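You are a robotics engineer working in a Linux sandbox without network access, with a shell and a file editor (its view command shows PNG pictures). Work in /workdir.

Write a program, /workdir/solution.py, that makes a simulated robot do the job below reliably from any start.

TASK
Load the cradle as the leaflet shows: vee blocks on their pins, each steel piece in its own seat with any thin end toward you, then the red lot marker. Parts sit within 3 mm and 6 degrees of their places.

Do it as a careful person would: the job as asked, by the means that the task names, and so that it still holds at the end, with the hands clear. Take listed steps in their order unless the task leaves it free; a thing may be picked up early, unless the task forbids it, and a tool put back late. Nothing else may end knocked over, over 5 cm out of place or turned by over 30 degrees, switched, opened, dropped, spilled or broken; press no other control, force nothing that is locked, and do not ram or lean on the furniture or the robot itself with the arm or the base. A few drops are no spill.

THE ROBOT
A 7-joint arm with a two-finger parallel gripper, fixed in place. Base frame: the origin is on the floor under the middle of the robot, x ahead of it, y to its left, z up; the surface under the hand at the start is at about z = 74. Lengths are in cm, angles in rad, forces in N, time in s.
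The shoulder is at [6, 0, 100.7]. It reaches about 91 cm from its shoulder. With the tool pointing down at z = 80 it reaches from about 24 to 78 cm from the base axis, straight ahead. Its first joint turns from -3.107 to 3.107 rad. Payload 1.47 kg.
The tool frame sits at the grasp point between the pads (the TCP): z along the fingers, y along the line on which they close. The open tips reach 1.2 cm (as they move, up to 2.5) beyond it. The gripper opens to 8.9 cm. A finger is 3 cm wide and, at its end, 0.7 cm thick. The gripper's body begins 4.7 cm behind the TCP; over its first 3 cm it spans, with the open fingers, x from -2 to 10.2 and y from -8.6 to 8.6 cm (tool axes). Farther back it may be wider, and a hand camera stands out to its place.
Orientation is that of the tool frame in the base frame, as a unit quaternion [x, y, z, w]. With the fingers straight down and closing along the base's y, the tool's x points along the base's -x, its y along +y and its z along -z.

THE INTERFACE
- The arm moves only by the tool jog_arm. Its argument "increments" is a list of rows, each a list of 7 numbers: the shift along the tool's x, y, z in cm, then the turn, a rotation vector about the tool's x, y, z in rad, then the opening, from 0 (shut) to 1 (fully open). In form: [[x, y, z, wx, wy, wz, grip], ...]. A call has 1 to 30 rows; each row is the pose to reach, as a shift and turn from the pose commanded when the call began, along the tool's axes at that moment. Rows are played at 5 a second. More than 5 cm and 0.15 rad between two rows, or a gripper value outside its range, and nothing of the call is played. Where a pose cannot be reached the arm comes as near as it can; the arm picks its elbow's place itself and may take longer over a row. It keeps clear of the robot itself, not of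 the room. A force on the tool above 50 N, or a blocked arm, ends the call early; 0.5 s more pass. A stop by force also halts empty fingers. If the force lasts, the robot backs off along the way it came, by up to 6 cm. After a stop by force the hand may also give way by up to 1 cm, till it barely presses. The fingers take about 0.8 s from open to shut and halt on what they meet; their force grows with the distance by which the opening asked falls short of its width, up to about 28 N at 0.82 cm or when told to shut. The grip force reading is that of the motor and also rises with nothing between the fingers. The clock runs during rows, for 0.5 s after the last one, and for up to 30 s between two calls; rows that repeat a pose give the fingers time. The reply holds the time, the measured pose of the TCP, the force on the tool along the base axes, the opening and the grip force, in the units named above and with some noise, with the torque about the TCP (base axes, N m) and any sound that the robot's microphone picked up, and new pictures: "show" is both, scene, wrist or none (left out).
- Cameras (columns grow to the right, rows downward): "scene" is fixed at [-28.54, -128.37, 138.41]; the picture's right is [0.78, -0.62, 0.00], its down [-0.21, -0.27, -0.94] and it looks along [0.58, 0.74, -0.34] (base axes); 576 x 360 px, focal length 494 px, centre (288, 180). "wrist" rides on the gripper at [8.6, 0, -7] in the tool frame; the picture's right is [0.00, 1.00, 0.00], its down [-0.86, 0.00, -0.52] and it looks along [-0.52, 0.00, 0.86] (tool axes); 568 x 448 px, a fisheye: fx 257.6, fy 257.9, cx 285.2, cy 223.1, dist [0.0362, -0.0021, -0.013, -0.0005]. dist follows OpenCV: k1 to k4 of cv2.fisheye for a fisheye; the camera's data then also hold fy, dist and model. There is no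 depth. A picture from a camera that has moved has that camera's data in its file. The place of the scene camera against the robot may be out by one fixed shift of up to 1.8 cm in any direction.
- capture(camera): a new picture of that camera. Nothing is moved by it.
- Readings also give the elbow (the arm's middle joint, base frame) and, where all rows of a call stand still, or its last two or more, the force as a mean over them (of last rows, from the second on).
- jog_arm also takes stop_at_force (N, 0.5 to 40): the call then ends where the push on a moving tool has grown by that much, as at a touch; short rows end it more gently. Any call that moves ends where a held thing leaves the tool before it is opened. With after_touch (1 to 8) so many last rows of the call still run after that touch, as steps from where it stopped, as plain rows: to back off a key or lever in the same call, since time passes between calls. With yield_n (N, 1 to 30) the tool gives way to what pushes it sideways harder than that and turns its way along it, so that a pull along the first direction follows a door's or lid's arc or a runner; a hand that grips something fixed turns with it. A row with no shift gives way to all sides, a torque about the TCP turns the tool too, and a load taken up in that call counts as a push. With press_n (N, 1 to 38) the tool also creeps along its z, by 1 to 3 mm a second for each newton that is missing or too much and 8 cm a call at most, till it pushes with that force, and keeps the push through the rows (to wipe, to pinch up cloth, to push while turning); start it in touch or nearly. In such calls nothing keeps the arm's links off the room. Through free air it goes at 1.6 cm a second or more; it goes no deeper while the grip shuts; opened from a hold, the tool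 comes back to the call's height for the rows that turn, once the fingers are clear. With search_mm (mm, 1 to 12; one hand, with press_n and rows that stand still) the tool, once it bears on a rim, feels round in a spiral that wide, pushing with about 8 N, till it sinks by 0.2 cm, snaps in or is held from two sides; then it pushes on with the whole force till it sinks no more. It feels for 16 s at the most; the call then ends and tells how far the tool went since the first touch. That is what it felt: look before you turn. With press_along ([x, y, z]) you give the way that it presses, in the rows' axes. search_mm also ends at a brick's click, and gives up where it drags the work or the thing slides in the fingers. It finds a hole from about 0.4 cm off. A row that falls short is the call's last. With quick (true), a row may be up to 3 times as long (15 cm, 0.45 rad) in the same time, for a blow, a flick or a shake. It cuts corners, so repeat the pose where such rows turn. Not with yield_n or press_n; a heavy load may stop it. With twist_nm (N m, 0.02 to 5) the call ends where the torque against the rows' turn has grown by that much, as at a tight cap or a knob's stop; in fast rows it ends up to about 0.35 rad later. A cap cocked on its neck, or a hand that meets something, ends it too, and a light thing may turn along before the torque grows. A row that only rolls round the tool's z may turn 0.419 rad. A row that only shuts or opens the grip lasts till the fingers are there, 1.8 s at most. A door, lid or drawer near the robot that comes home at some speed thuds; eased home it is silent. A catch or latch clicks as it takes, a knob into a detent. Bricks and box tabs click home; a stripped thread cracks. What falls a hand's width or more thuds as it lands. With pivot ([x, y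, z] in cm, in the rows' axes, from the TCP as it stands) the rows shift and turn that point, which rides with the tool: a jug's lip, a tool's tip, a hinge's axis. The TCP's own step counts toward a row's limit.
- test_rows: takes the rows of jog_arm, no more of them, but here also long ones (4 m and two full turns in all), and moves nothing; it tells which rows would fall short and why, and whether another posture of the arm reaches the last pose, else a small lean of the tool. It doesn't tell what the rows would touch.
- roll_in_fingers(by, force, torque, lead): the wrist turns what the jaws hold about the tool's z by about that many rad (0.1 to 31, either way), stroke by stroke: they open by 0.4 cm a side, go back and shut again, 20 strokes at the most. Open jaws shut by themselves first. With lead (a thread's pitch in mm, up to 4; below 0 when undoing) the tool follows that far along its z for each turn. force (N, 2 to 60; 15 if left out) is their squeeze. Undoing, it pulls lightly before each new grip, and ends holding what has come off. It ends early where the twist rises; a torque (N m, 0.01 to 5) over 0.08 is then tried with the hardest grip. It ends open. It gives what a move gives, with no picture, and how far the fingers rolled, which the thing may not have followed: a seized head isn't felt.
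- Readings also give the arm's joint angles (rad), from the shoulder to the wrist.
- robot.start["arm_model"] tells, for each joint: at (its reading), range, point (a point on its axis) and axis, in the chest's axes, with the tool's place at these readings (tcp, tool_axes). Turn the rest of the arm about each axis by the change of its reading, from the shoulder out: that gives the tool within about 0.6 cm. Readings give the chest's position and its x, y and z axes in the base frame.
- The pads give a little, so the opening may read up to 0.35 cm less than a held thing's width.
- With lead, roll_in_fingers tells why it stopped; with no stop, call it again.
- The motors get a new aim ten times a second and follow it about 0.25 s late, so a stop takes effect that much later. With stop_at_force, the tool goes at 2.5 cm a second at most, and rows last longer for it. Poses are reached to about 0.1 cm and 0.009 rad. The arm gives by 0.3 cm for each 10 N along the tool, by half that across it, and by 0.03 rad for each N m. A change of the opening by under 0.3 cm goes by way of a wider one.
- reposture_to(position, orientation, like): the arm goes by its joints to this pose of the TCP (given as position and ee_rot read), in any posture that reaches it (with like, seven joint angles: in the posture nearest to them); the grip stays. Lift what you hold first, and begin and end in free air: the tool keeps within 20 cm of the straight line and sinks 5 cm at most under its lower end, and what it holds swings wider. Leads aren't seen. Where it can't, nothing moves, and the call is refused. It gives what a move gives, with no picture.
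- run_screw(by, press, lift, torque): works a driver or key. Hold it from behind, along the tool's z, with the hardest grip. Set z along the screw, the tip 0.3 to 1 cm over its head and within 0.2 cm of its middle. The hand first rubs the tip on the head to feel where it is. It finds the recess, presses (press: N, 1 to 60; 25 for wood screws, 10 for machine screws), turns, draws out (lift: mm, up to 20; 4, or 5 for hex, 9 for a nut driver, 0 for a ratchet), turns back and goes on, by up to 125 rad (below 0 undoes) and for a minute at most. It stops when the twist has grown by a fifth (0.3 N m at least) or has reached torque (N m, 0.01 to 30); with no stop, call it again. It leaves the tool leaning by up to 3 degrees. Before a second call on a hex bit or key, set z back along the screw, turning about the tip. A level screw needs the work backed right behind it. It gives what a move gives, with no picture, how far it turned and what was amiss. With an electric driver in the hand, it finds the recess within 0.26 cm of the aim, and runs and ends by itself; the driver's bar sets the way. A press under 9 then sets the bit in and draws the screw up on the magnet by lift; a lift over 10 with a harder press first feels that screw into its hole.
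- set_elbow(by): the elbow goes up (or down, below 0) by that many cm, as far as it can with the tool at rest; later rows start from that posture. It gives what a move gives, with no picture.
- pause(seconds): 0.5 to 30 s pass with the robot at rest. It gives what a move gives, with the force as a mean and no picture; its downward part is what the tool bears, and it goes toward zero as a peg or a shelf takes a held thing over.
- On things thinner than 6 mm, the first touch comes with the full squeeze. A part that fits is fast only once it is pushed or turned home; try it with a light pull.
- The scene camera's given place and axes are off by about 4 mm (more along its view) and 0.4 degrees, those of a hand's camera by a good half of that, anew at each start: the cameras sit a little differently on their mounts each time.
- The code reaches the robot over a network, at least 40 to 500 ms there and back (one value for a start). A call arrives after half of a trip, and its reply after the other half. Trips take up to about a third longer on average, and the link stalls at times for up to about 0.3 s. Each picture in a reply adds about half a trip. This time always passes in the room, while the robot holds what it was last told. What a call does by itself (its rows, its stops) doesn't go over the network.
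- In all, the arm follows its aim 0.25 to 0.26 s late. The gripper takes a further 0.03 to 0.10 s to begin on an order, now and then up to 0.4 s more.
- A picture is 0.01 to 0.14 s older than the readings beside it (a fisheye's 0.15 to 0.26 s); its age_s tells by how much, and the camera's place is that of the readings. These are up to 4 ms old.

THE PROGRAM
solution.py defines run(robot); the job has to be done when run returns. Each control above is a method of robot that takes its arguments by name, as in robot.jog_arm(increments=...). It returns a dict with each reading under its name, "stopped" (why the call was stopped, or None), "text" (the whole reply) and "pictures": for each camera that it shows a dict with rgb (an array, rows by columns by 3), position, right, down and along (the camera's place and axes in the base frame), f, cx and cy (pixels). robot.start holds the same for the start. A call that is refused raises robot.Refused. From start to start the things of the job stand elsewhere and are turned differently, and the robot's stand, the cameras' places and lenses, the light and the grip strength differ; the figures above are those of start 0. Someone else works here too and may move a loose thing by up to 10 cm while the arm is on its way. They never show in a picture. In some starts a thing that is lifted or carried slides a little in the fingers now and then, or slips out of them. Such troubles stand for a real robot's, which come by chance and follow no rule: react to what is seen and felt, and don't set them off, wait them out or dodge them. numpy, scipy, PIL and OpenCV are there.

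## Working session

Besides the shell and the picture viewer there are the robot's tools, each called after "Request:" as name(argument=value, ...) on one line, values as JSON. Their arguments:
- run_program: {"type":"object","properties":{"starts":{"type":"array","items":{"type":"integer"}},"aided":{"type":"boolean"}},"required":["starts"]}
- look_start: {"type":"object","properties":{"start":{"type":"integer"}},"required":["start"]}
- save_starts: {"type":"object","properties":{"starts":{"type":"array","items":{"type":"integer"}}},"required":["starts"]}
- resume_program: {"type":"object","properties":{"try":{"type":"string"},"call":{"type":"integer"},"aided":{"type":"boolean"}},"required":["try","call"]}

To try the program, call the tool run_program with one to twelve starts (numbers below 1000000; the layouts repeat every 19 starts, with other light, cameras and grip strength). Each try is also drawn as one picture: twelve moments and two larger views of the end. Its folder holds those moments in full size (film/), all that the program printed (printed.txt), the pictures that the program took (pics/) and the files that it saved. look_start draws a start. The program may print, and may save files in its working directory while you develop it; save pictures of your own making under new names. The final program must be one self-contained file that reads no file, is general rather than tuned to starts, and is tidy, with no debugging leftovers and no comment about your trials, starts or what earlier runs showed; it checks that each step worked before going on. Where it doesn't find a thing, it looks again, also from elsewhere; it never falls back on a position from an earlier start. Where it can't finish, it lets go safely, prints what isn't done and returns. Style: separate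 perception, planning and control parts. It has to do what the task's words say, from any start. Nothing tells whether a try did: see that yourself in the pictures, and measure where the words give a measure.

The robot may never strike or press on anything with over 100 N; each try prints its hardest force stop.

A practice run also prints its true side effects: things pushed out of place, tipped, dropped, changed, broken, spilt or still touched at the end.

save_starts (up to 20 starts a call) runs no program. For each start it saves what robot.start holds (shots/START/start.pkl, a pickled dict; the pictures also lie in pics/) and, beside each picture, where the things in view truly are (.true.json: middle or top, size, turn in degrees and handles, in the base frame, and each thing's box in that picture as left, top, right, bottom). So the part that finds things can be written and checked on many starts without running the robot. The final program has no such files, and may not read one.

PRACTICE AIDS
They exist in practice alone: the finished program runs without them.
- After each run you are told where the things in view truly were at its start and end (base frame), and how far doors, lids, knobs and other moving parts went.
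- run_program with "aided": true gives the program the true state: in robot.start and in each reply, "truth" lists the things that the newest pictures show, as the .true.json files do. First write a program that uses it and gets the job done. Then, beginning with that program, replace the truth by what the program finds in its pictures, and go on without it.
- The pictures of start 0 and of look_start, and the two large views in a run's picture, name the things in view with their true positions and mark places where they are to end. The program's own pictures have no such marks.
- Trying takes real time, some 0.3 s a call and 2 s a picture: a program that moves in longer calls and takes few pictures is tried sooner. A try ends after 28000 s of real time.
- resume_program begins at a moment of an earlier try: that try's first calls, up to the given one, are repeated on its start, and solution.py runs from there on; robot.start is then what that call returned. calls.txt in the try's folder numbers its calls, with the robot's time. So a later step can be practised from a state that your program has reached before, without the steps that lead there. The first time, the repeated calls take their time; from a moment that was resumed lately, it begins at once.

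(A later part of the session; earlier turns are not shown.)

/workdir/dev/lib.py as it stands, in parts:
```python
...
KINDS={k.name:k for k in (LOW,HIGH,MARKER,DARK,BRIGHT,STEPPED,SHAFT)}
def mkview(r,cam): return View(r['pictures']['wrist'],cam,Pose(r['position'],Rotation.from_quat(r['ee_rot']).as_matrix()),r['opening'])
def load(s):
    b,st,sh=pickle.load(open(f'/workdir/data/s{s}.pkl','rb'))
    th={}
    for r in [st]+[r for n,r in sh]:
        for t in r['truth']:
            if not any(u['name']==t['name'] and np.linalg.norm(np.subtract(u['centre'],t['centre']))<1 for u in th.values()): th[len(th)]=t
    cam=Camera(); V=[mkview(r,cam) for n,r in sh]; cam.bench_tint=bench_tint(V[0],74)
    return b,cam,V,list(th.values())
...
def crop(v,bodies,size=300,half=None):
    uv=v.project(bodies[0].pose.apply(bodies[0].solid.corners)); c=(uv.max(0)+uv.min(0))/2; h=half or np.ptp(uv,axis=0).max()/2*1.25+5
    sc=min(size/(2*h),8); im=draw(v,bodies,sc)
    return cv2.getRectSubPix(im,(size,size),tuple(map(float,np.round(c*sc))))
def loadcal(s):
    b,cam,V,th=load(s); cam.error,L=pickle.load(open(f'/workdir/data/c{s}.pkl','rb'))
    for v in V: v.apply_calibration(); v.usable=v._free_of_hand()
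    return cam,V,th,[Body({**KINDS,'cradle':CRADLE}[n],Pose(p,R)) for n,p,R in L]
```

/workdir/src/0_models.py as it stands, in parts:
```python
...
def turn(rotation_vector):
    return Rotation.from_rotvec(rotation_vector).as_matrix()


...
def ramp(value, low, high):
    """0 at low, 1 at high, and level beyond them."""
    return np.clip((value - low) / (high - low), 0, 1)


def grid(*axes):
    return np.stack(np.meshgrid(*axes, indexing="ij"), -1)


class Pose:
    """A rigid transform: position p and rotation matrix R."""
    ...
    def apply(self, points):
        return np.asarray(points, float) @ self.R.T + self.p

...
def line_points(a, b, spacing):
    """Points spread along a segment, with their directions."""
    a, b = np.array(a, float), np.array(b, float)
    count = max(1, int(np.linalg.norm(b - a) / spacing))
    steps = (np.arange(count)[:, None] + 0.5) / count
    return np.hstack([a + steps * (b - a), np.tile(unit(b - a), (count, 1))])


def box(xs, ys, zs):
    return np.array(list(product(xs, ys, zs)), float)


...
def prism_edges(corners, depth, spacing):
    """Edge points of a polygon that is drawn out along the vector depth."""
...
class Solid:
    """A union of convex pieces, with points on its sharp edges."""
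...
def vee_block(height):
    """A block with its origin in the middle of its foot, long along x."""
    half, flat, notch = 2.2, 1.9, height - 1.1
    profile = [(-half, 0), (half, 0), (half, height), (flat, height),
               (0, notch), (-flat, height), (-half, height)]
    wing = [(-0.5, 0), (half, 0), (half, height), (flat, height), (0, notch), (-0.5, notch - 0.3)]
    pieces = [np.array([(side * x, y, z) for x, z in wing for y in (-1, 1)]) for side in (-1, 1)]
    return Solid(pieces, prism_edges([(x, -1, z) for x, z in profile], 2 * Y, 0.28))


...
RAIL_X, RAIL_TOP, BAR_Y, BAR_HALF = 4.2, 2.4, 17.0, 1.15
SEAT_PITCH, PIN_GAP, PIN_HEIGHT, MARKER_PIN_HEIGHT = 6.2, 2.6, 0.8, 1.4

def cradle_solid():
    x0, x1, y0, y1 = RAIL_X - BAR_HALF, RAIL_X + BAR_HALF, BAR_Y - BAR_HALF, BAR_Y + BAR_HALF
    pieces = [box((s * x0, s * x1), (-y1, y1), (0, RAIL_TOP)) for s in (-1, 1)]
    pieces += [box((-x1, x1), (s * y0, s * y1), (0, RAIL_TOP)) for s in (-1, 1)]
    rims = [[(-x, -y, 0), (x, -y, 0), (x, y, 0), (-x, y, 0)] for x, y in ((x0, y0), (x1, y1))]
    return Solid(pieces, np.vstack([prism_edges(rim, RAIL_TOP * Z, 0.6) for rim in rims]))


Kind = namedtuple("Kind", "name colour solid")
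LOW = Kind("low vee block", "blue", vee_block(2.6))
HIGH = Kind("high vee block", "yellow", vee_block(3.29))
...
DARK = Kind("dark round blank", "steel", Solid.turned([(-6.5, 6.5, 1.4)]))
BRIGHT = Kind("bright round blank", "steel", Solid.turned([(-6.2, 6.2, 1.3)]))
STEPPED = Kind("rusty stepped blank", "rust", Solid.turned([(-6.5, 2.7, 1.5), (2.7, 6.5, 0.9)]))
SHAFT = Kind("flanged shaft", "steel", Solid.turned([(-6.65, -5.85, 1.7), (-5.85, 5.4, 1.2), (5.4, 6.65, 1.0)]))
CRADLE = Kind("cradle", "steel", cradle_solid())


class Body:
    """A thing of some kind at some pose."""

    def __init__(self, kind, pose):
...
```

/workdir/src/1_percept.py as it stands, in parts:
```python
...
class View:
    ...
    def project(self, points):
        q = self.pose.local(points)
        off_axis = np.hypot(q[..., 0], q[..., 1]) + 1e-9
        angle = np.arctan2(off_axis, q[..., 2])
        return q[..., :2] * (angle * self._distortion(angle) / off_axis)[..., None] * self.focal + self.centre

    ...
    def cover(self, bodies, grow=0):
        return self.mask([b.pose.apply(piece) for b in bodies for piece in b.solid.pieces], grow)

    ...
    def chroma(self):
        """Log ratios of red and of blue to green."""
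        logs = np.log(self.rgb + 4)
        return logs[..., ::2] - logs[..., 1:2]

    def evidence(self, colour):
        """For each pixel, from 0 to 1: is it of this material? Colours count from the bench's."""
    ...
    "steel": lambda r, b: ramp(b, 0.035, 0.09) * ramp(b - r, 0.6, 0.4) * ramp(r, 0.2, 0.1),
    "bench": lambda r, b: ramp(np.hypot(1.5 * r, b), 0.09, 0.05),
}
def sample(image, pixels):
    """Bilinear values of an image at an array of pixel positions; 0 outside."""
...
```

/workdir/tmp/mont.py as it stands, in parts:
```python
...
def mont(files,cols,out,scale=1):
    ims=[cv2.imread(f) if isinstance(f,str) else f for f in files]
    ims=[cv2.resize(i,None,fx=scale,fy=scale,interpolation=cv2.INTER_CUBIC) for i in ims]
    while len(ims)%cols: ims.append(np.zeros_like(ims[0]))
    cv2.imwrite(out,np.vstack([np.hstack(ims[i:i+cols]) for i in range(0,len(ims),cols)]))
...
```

View /workdir/tmp/m1.png

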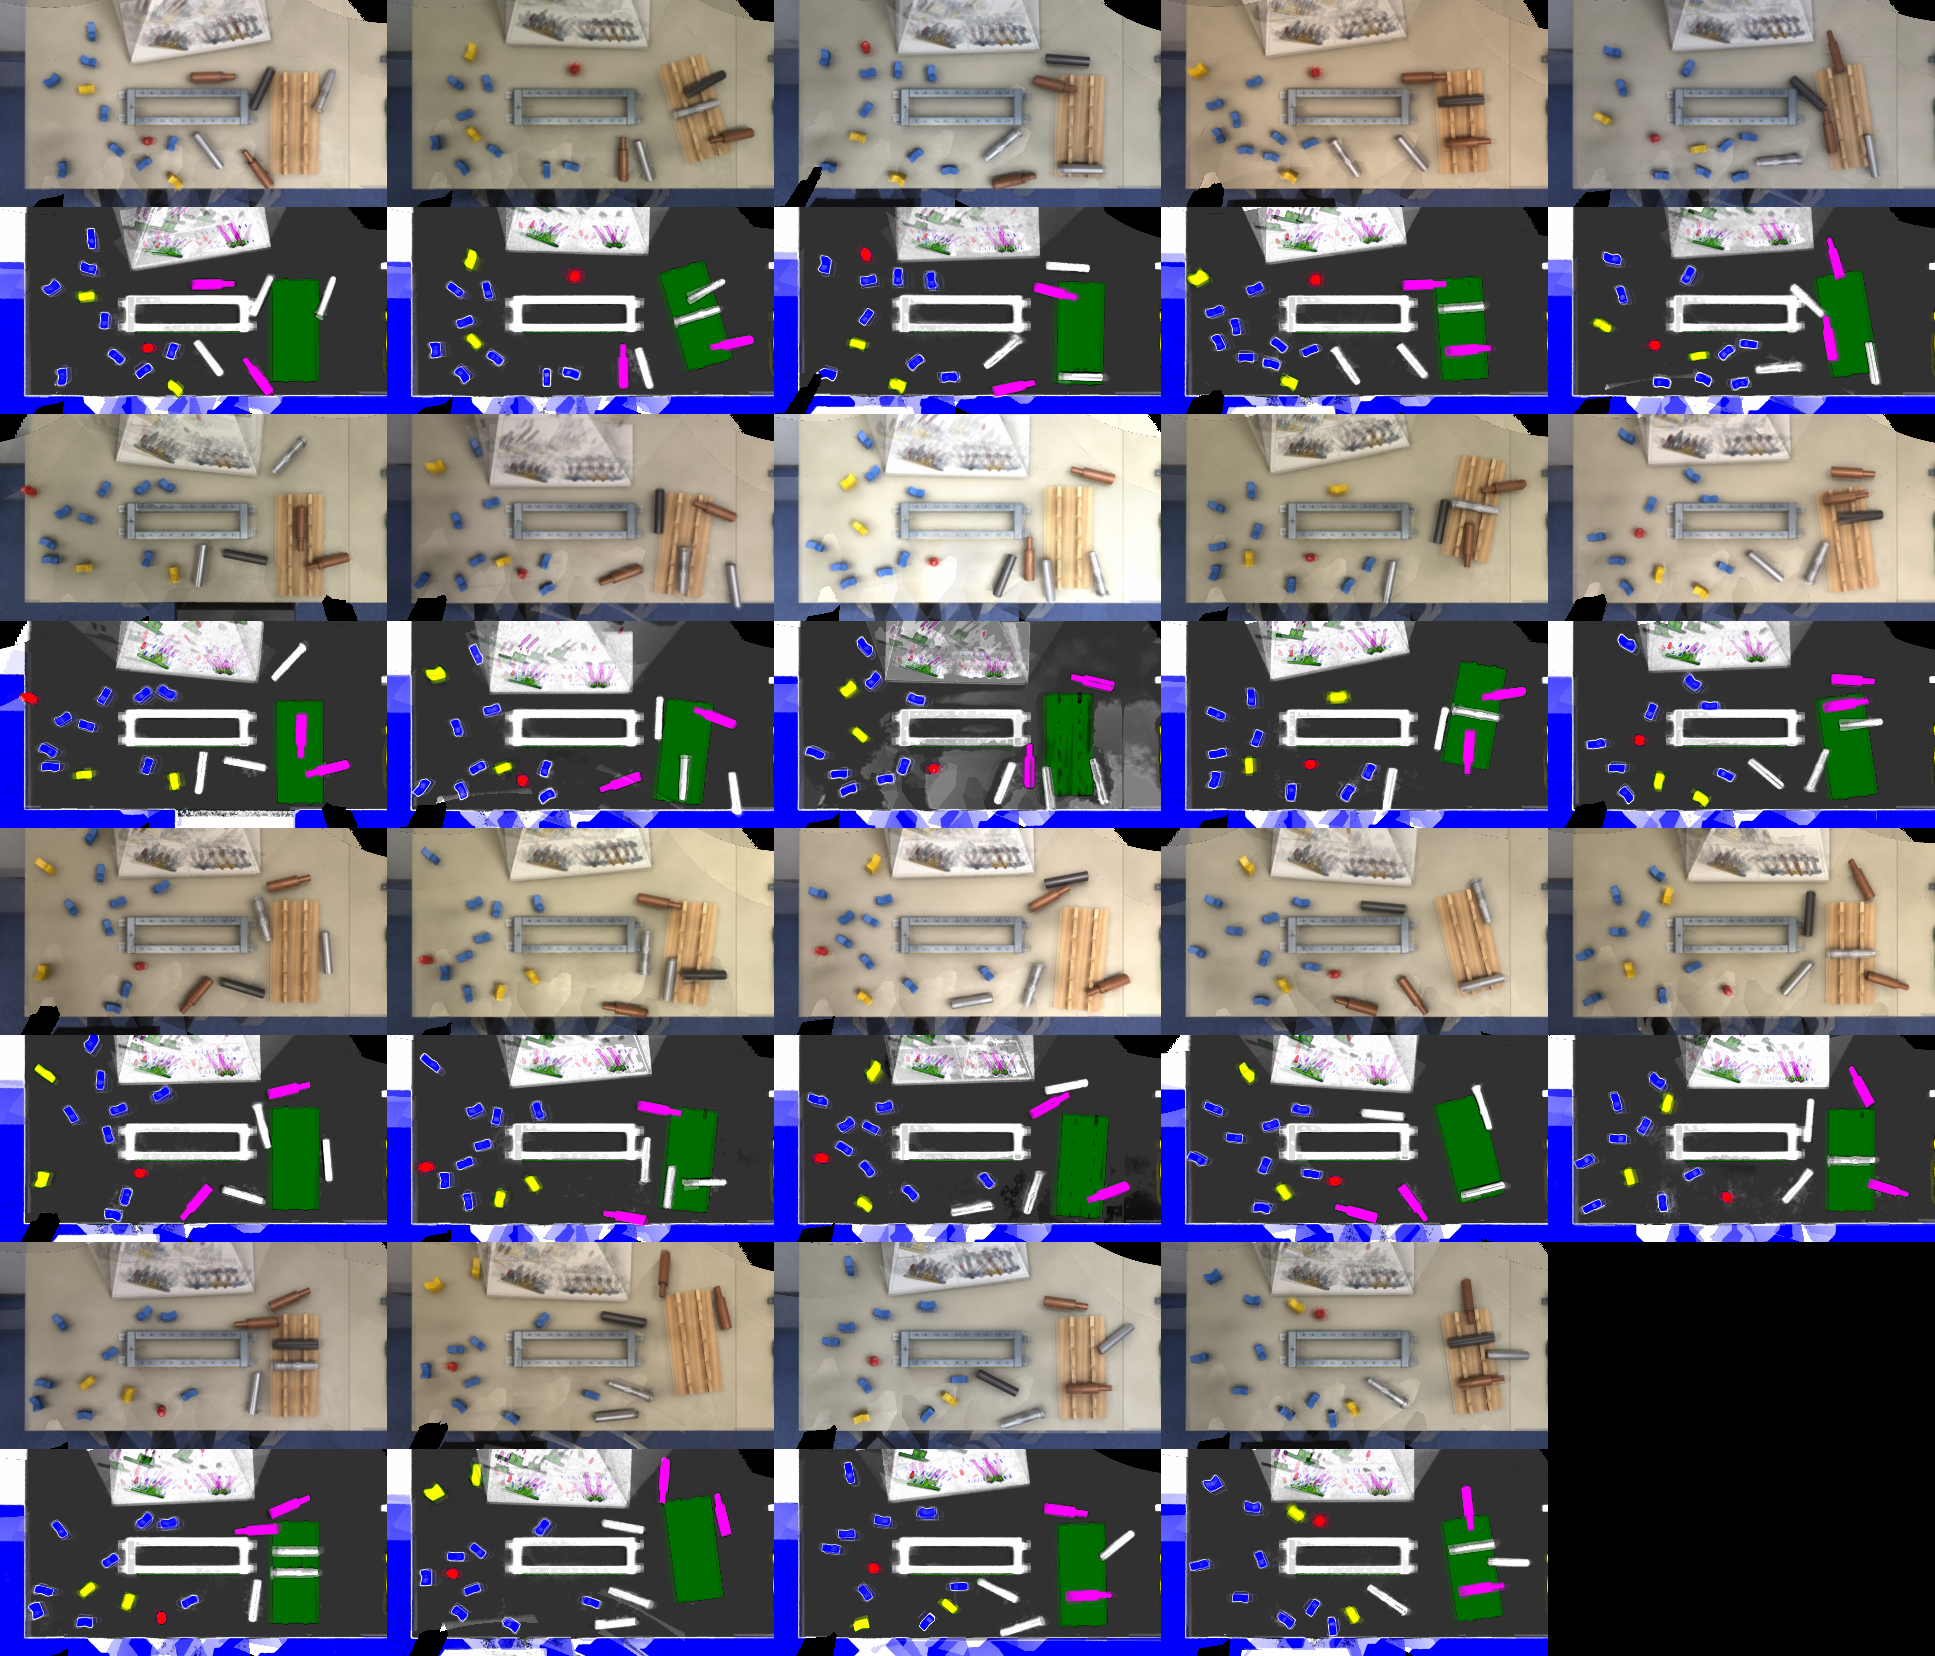

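```bash
cd /workdir/dev && cat > t9.py <<'E'
from lib import *
ims=[]
for s,i in ((4,5),(5,5),(6,5),(8,5),(10,6),(11,5),(12,6),(15,6),(7,5)):
    cam,V,th,B=loadcal(s)
    ims.append(cv2.resize(V[i].picture['rgb'][20:300,130:440,::-1],None,fx=2,fy=2,interpolation=cv2.INTER_CUBIC))
    print(s,[(t['name'][:4],t['centre'][2],t['tilt']) for t in th if t['size'][1]>10 and t['size'][0]<5])
mont(ims,3,'../tmp/m1.png')
ims=[]
for n in ('14','15'):
    r=pickle.load(open(f'../runs/003_start0/snap{n}rack.pkl','rb'))
    rr=dict(r[0]); rr['pictures']=r[1]['pictures']; cam,V,th,B=loadcal(0)
    v=mkview(rr,cam); print(v.pose.p)
    ims.append(cv2.resize(v.picture['rgb'][:,:,::-1],(960,760)))
    P=grid(np.arange(760)/24-60,np.arange(960)/24+34,[76.0])[:,:,0][...,[1,0,2]]
    im=sample(v.picture['rgb'],v.project(P))[:,:,::-1].copy(); im[::24,::24]=(255,0,0); ims.append(im)
mont(ims,2,'../tmp/m2.png')
E
python t9.py
```

```text
4 [('dark', 75.7, 94), ('brig', 75.9, 0), ('rust', 75.7, 5), ('rust', 76.1, 0), ('flan', 75.4, 3)]
5 [('dark', 75.4, 0), ('brig', 75.3, 0), ('rust', 76.1, 15), ('rust', 76.0, 15), ('flan', 75.4, 3)]
6 [('dark', 75.4, 150), ('brig', 75.3, 15), ('rust', 76.1, 15), ('rust', 75.5, 0), ('flan', 76.0, 15)]
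8 [('dark', 75.4, 91), ('brig', 75.3, 0), ('rust', 76.1, 6), ('rust', 76.1, 0), ('flan', 76.6, 0)]
10 [('dark', 75.4, 0), ('brig', 75.3, 0), ('rust', 75.5, 0), ('rust', 75.5, 0), ('flan', 75.4, 100)]
11 [('dark', 76.6, 18), ('brig', 75.9, 0), ('rust', 75.5, 0), ('rust', 75.5, 0), ('flan', 75.4, 3)]
12 [('dark', 75.4, 0), ('brig', 75.3, 0), ('rust', 75.5, 112), ('rust', 76.3, 7), ('flan', 75.4, 3)]
15 [('dark', 76.8, 0), ('brig', 75.3, 0), ('rust', 75.5, 0), ('rust', 75.7, 5), ('flan', 76.6, 0)]
7 [('dark', 75.4, 0), ('brig', 75.9, 0), ('rust', 75.5, 0), ('rust', 75.5, 0), ('flan', 75.8, 2)]
[ 46.55  -43.991  96.712]
[ 51.988 -45.572  96.662]
```

View /workdir/tmp/m1.png

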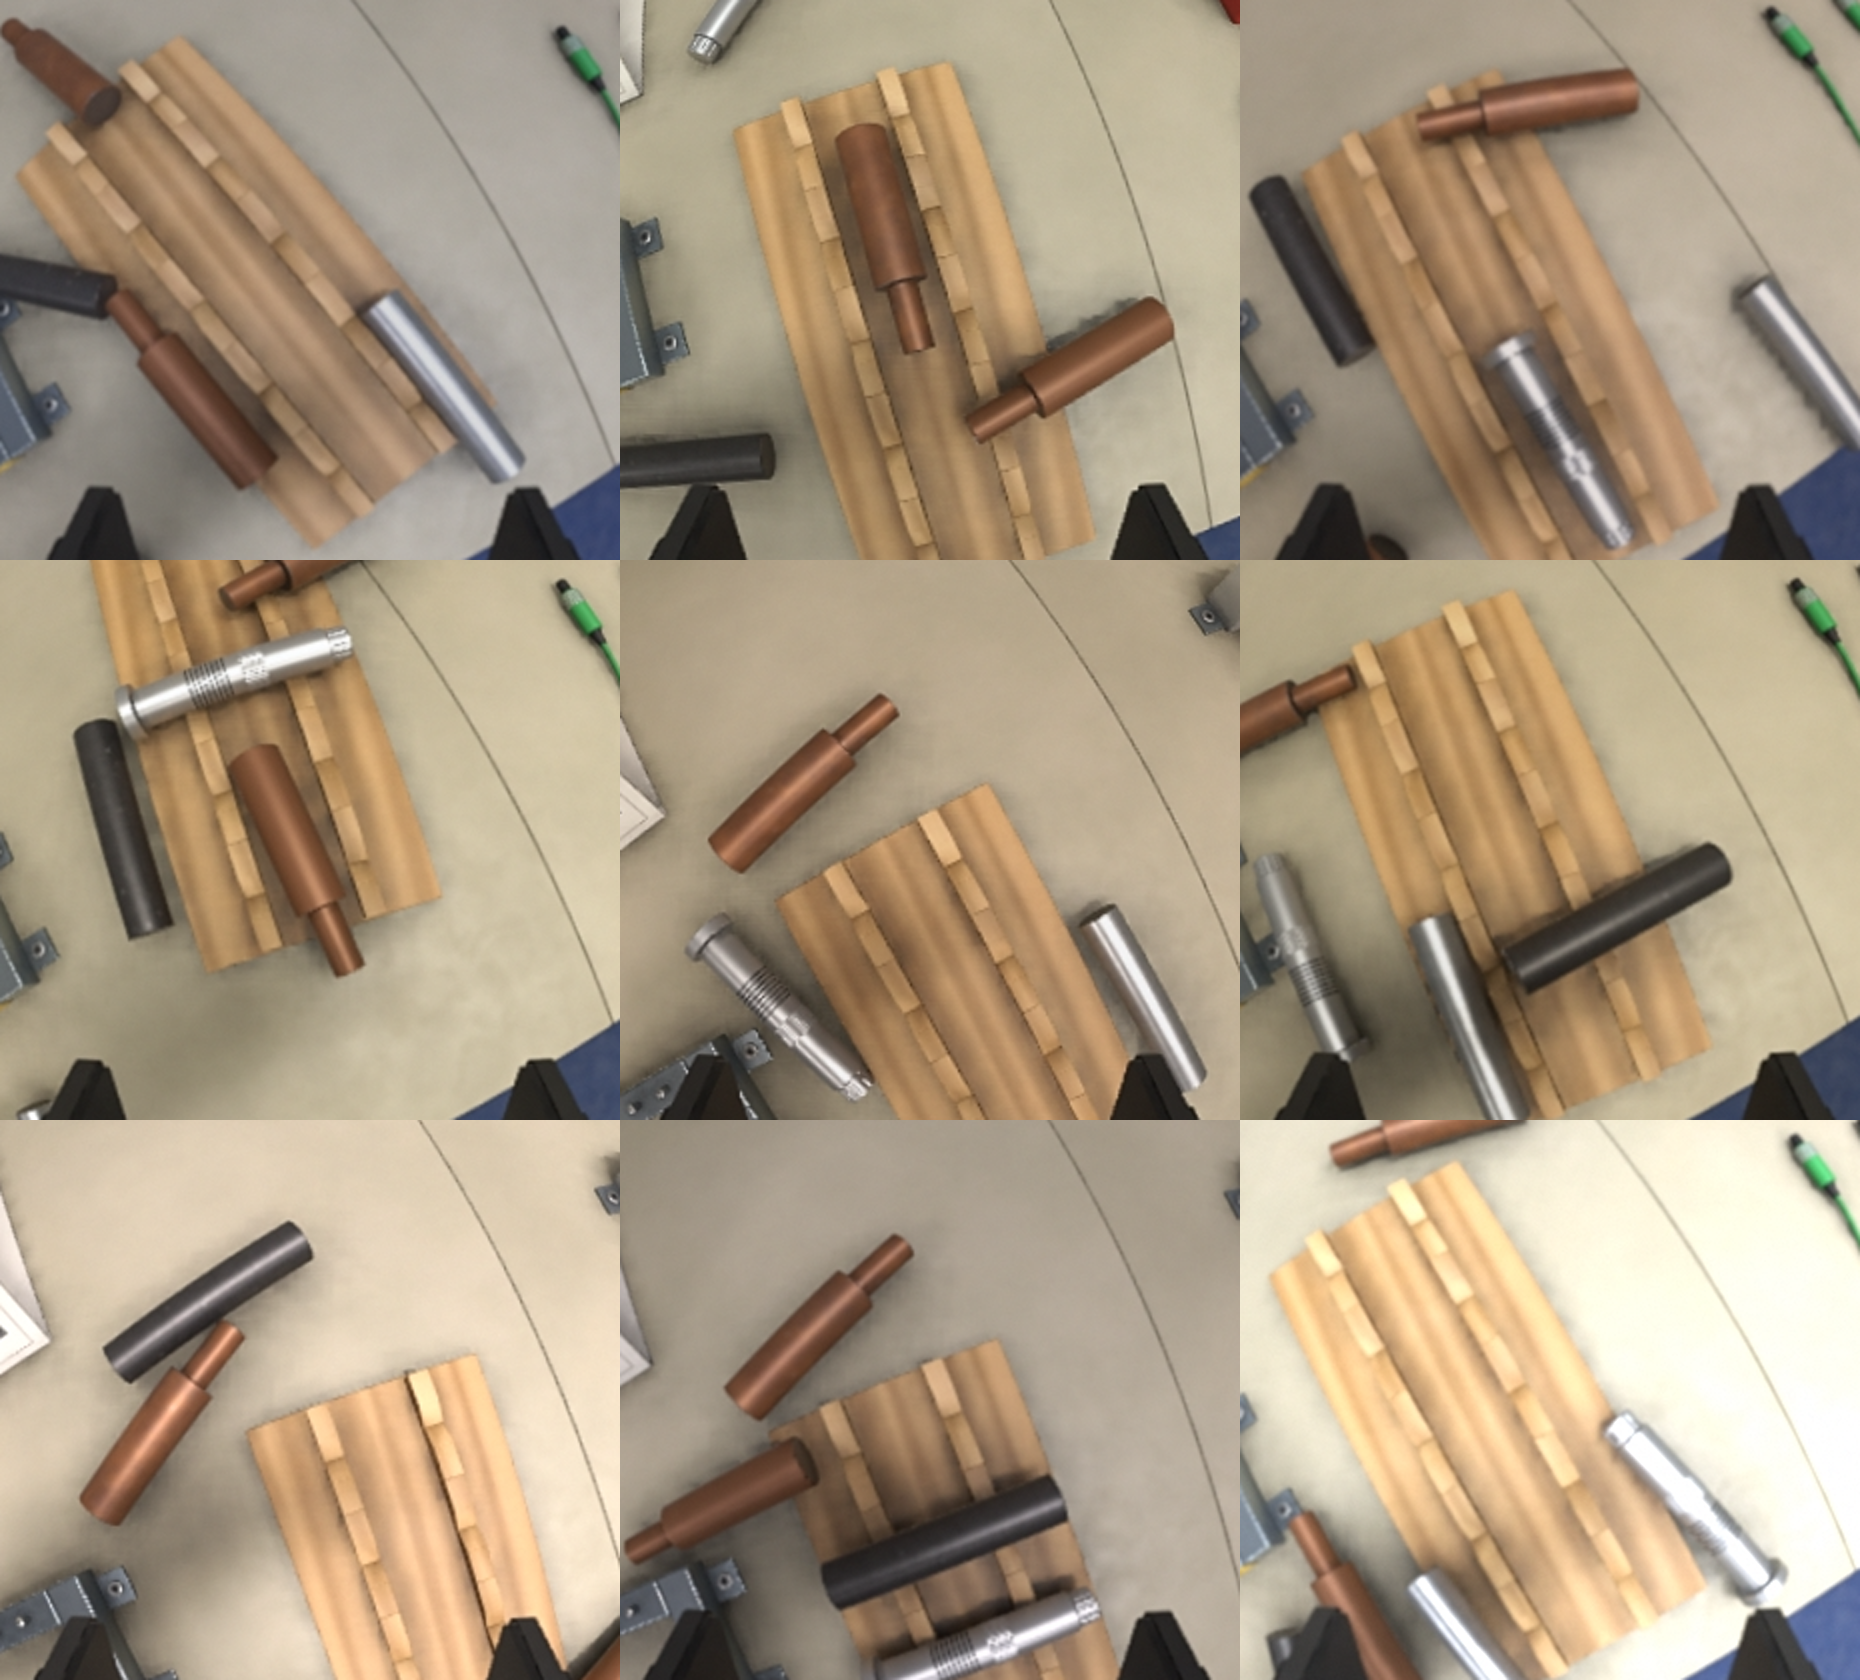

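View /workdir/tmp/m2.png

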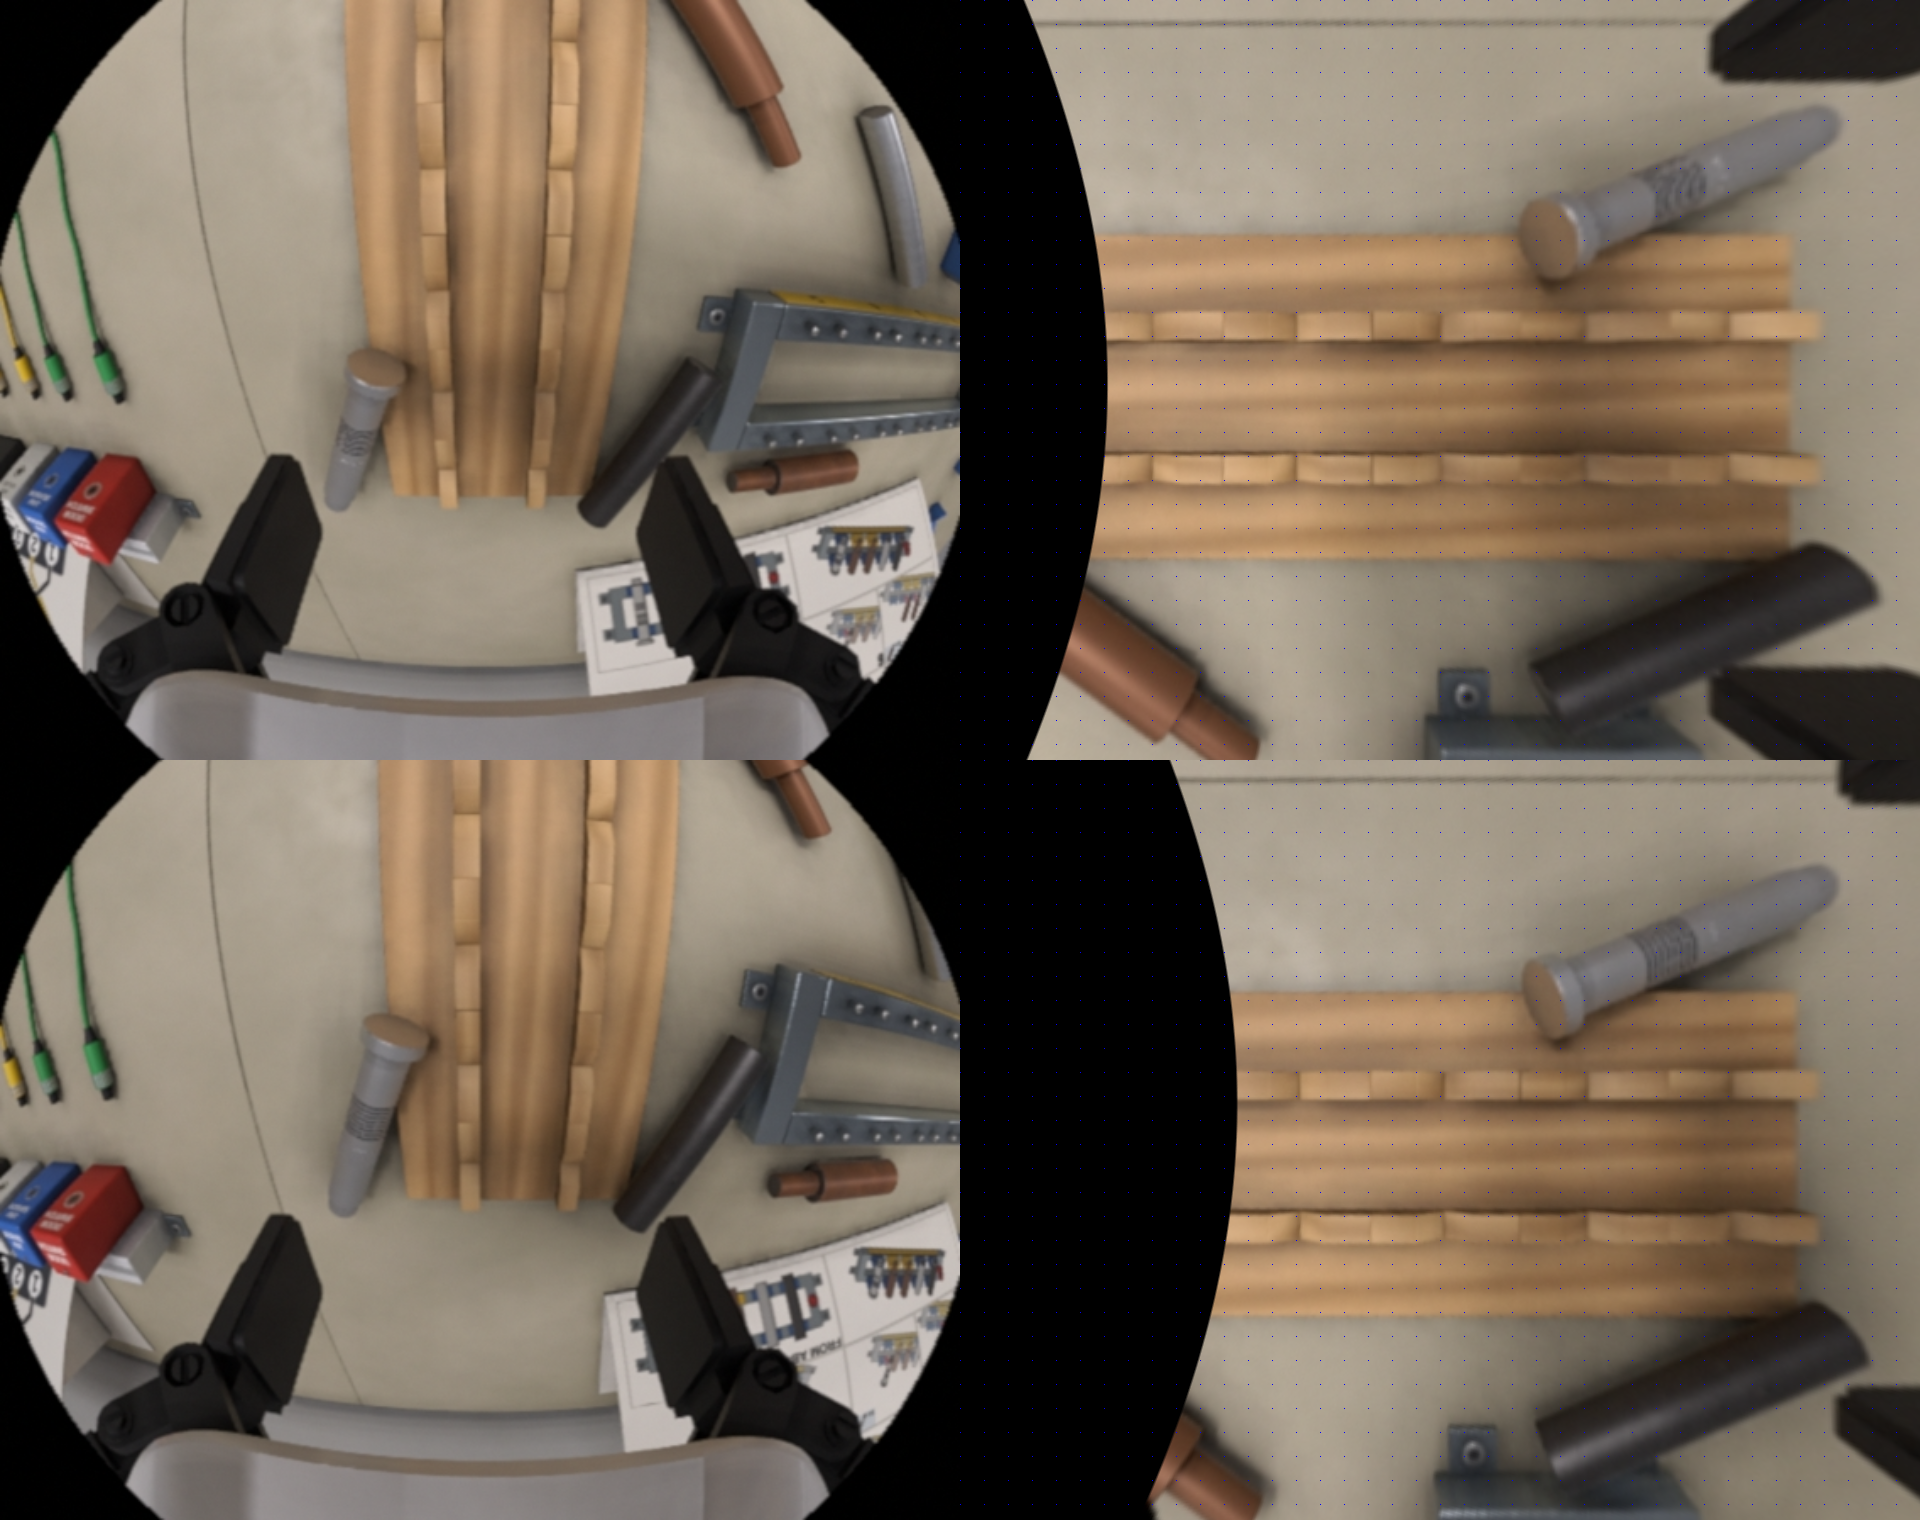

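```bash
cd /workdir && python - <<'E'
p='src/0_models.py'; s=open(p).read()
s=s.replace("half, flat, notch = 2.2, 1.9, height - 1.1","half, flat, notch = 2.2, 1.85, height - 1.05")
s=s.replace("SEAT_PITCH, PIN_GAP, PIN_HEIGHT, MARKER_PIN_HEIGHT = 6.2, 2.6, 0.8, 1.4","SEAT_YS = (12.4, 6.2, 0.0, -6.2, -12.4)\nPIN_HEIGHT, MARKER_PIN_HEIGHT = 1.0, 1.6")
s=s.replace('''Kind = namedtuple(''','''def fittings_solid():
    """The cradle's pins and bolt tabs."""
    pieces = [box((x - 0.3, x + 0.3), (-14, 14), (0, RAIL_TOP + PIN_HEIGHT)) for x in (-RAIL_X, RAIL_X)]
    pieces += [box((x - 1.1, x + 1.1), (y - 1, y + 1), (0, 0.9)) for x in (-3.6, 3.6) for y in (-19.2, 19.2)]
    return Solid(pieces + [box((-0.4, 0.4), (BAR_Y - 0.4, BAR_Y + 0.4), (0, RAIL_TOP + MARKER_PIN_HEIGHT))])


def board_solid():
    """The wooden tray of the steel pieces: a plate and two ribs with five shallow notches."""
    length, width, plate, notch, crest = 15.7, 7.2, 0.6, 1.38, 1.9
    pieces = [box((-length, length), (-width, width), (0, plate))]
    for x, y in product(np.linspace(-15.5, 15.5, 6), (-3, 3)):
        ends = np.clip([x - 3.1, x + 3.1], -length, length)
        pieces.append(np.vstack([box(ends, (y - 0.6, y + 0.6), (0, notch)), box([x], (y - 0.6, y + 0.6), [crest])]))
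    rim = np.array([(-length, -width, 0), (length, -width, 0), (length, width, 0), (-length, width, 0)])
    return Solid(pieces, prism_edges(rim, plate * Z, 0.8))


def leaflet_solid():
    """The leaflet on its stand, with the origin in the middle of its lower edge."""
    sheet = [(0, -21, 0), (0, 21, 0), (13.9, 21, 26.5), (13.9, -21, 26.5)]
    edges = [line_points(a, b, 1.0) for a, b in zip(sheet, np.roll(sheet, 1, 0))]
    return Solid([np.vstack([sheet, box([19.3], (-21, 21), [0])])], np.vstack(edges))


Kind = namedtuple(''')
s=s.replace('''CRADLE = Kind("cradle", "steel", cradle_solid())
''','''CRADLE = Kind("cradle", "steel", cradle_solid())
FITTINGS = Kind("pins and tabs", "steel", fittings_solid())
BOARD = Kind("board", "wood", board_solid())
LEAFLET = Kind("leaflet", "paper", leaflet_solid())
BLOCKS, RODS = (LOW, HIGH), (DARK, BRIGHT, STEPPED, SHAFT)
''')
s=s.replace("(-5.85, 5.4, 1.2), (5.4, 6.65, 1.0)","(-5.85, 5.5, 1.2), (5.5, 6.65, 1.0)")
open(p,'w').write(s)
p='src/1_percept.py'; s=open(p).read()
s=s.replace('''    "bench": lambda''','''    "paper": lambda r, b: ramp(np.hypot(1.5 * r, b), 0.05, 0.09),
    "bench": lambda''')
open(p,'w').write(s)
E
cd dev; cat >> lib.py <<'E'

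def truebody(t,off=np.zeros(3)):
    k=KINDS[t['name']]; c=np.array(t['centre'])+off; R=turn(np.radians(t['yaw'])*Z)
    if k in RODS: return Body(k,Pose(c,R@turn(np.pi/2*X)))
    return Body(k,Pose(c-Z*t['size'][2]/2,R))
E
cat > t10.py <<'E'
from lib import *
for s in range(0,19):
    cam,V,th,B=loadcal(s); F=[];K=[]
    for v in V[1:7]:
        c=np.dstack([v.chroma()-cam.bench_tint,v.rgb[...,1]])
        m=v.cover([b for b in B if b.kind is LOW]); m=cv2.erode(m.astype(np.uint8),np.ones((5,5)))>0
        K.append(c[m&v.usable]); F.append(c[(v.evidence('blue')>.5)&~v.cover(B,5)&v.usable])
    K=np.vstack(K);F=np.vstack(F)
    if s%3==1: print(s,'blk',np.percentile(K,[10,50,90],axis=0).T.ravel().round(2),'floor',np.percentile(F,[10,50,90],axis=0).T.ravel().round(2))
    if s<2: print([t for t in th if t['name'] not in KINDS])
S=pickle.load(open('../runs/009_start18/shots.pkl','rb'))
cam,V,th,B=loadcal(18); ims=[]
m=truebody([t for t in th if 'marker' in t['name']][0],[0,.1,.07])
for v in [V[8],V[11],V[13],V[10],mkview(S[13],cam),mkview(S[14],cam)]: ims.append(crop(v,[m],320))
for s in (0,3):
  cam,V,th,B=loadcal(s)
  for t in th:
    if KINDS.get(t['name']) in (STEPPED,SHAFT):
        b=truebody(t); v=min(V,key=lambda v:np.linalg.norm(v.pose.p-b.pose.p)+100*(not sample(v.usable,v.project(b.pose.apply(b.solid.corners))).all())); ims.append(crop(v,[b],320))
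mont(ims,6,'../tmp/m1.png')
E
python t10.py
```

```text
[]
1 blk [ -0.56  -0.45  -0.31   0.47   0.57   0.63  48.16  74.   102.47] floor [-0.24 -0.22 -0.2   0.46  0.49  0.51 35.15 51.69 59.82]
[]
4 blk [ -0.55  -0.43  -0.3    0.45   0.55   0.61  50.72  84.64 112.16] floor [-0.24 -0.22 -0.19  0.46  0.48  0.51 43.58 61.02 71.16]
7 blk [ -0.52  -0.41  -0.29   0.44   0.55   0.6   80.74 131.55 167.81] floor [ -0.23  -0.21  -0.19   0.45   0.47   0.49  70.16 100.28 116.14]
10 blk [ -0.56  -0.45  -0.33   0.5    0.57   0.64  51.91  79.58 104.52] floor [-0.23 -0.21 -0.19  0.45  0.48  0.51 38.89 61.45 68.36]
13 blk [ -0.55  -0.44  -0.31   0.47   0.56   0.62  60.35  94.48 122.96] floor [-0.24 -0.21 -0.19  0.45  0.48  0.5  49.79 65.56 79.21]
16 blk [ -0.54  -0.43  -0.31   0.48   0.57   0.63  48.27  83.35 106.68] floor [-0.23 -0.21 -0.18  0.45  0.47  0.5  37.21 57.99 64.02]
```

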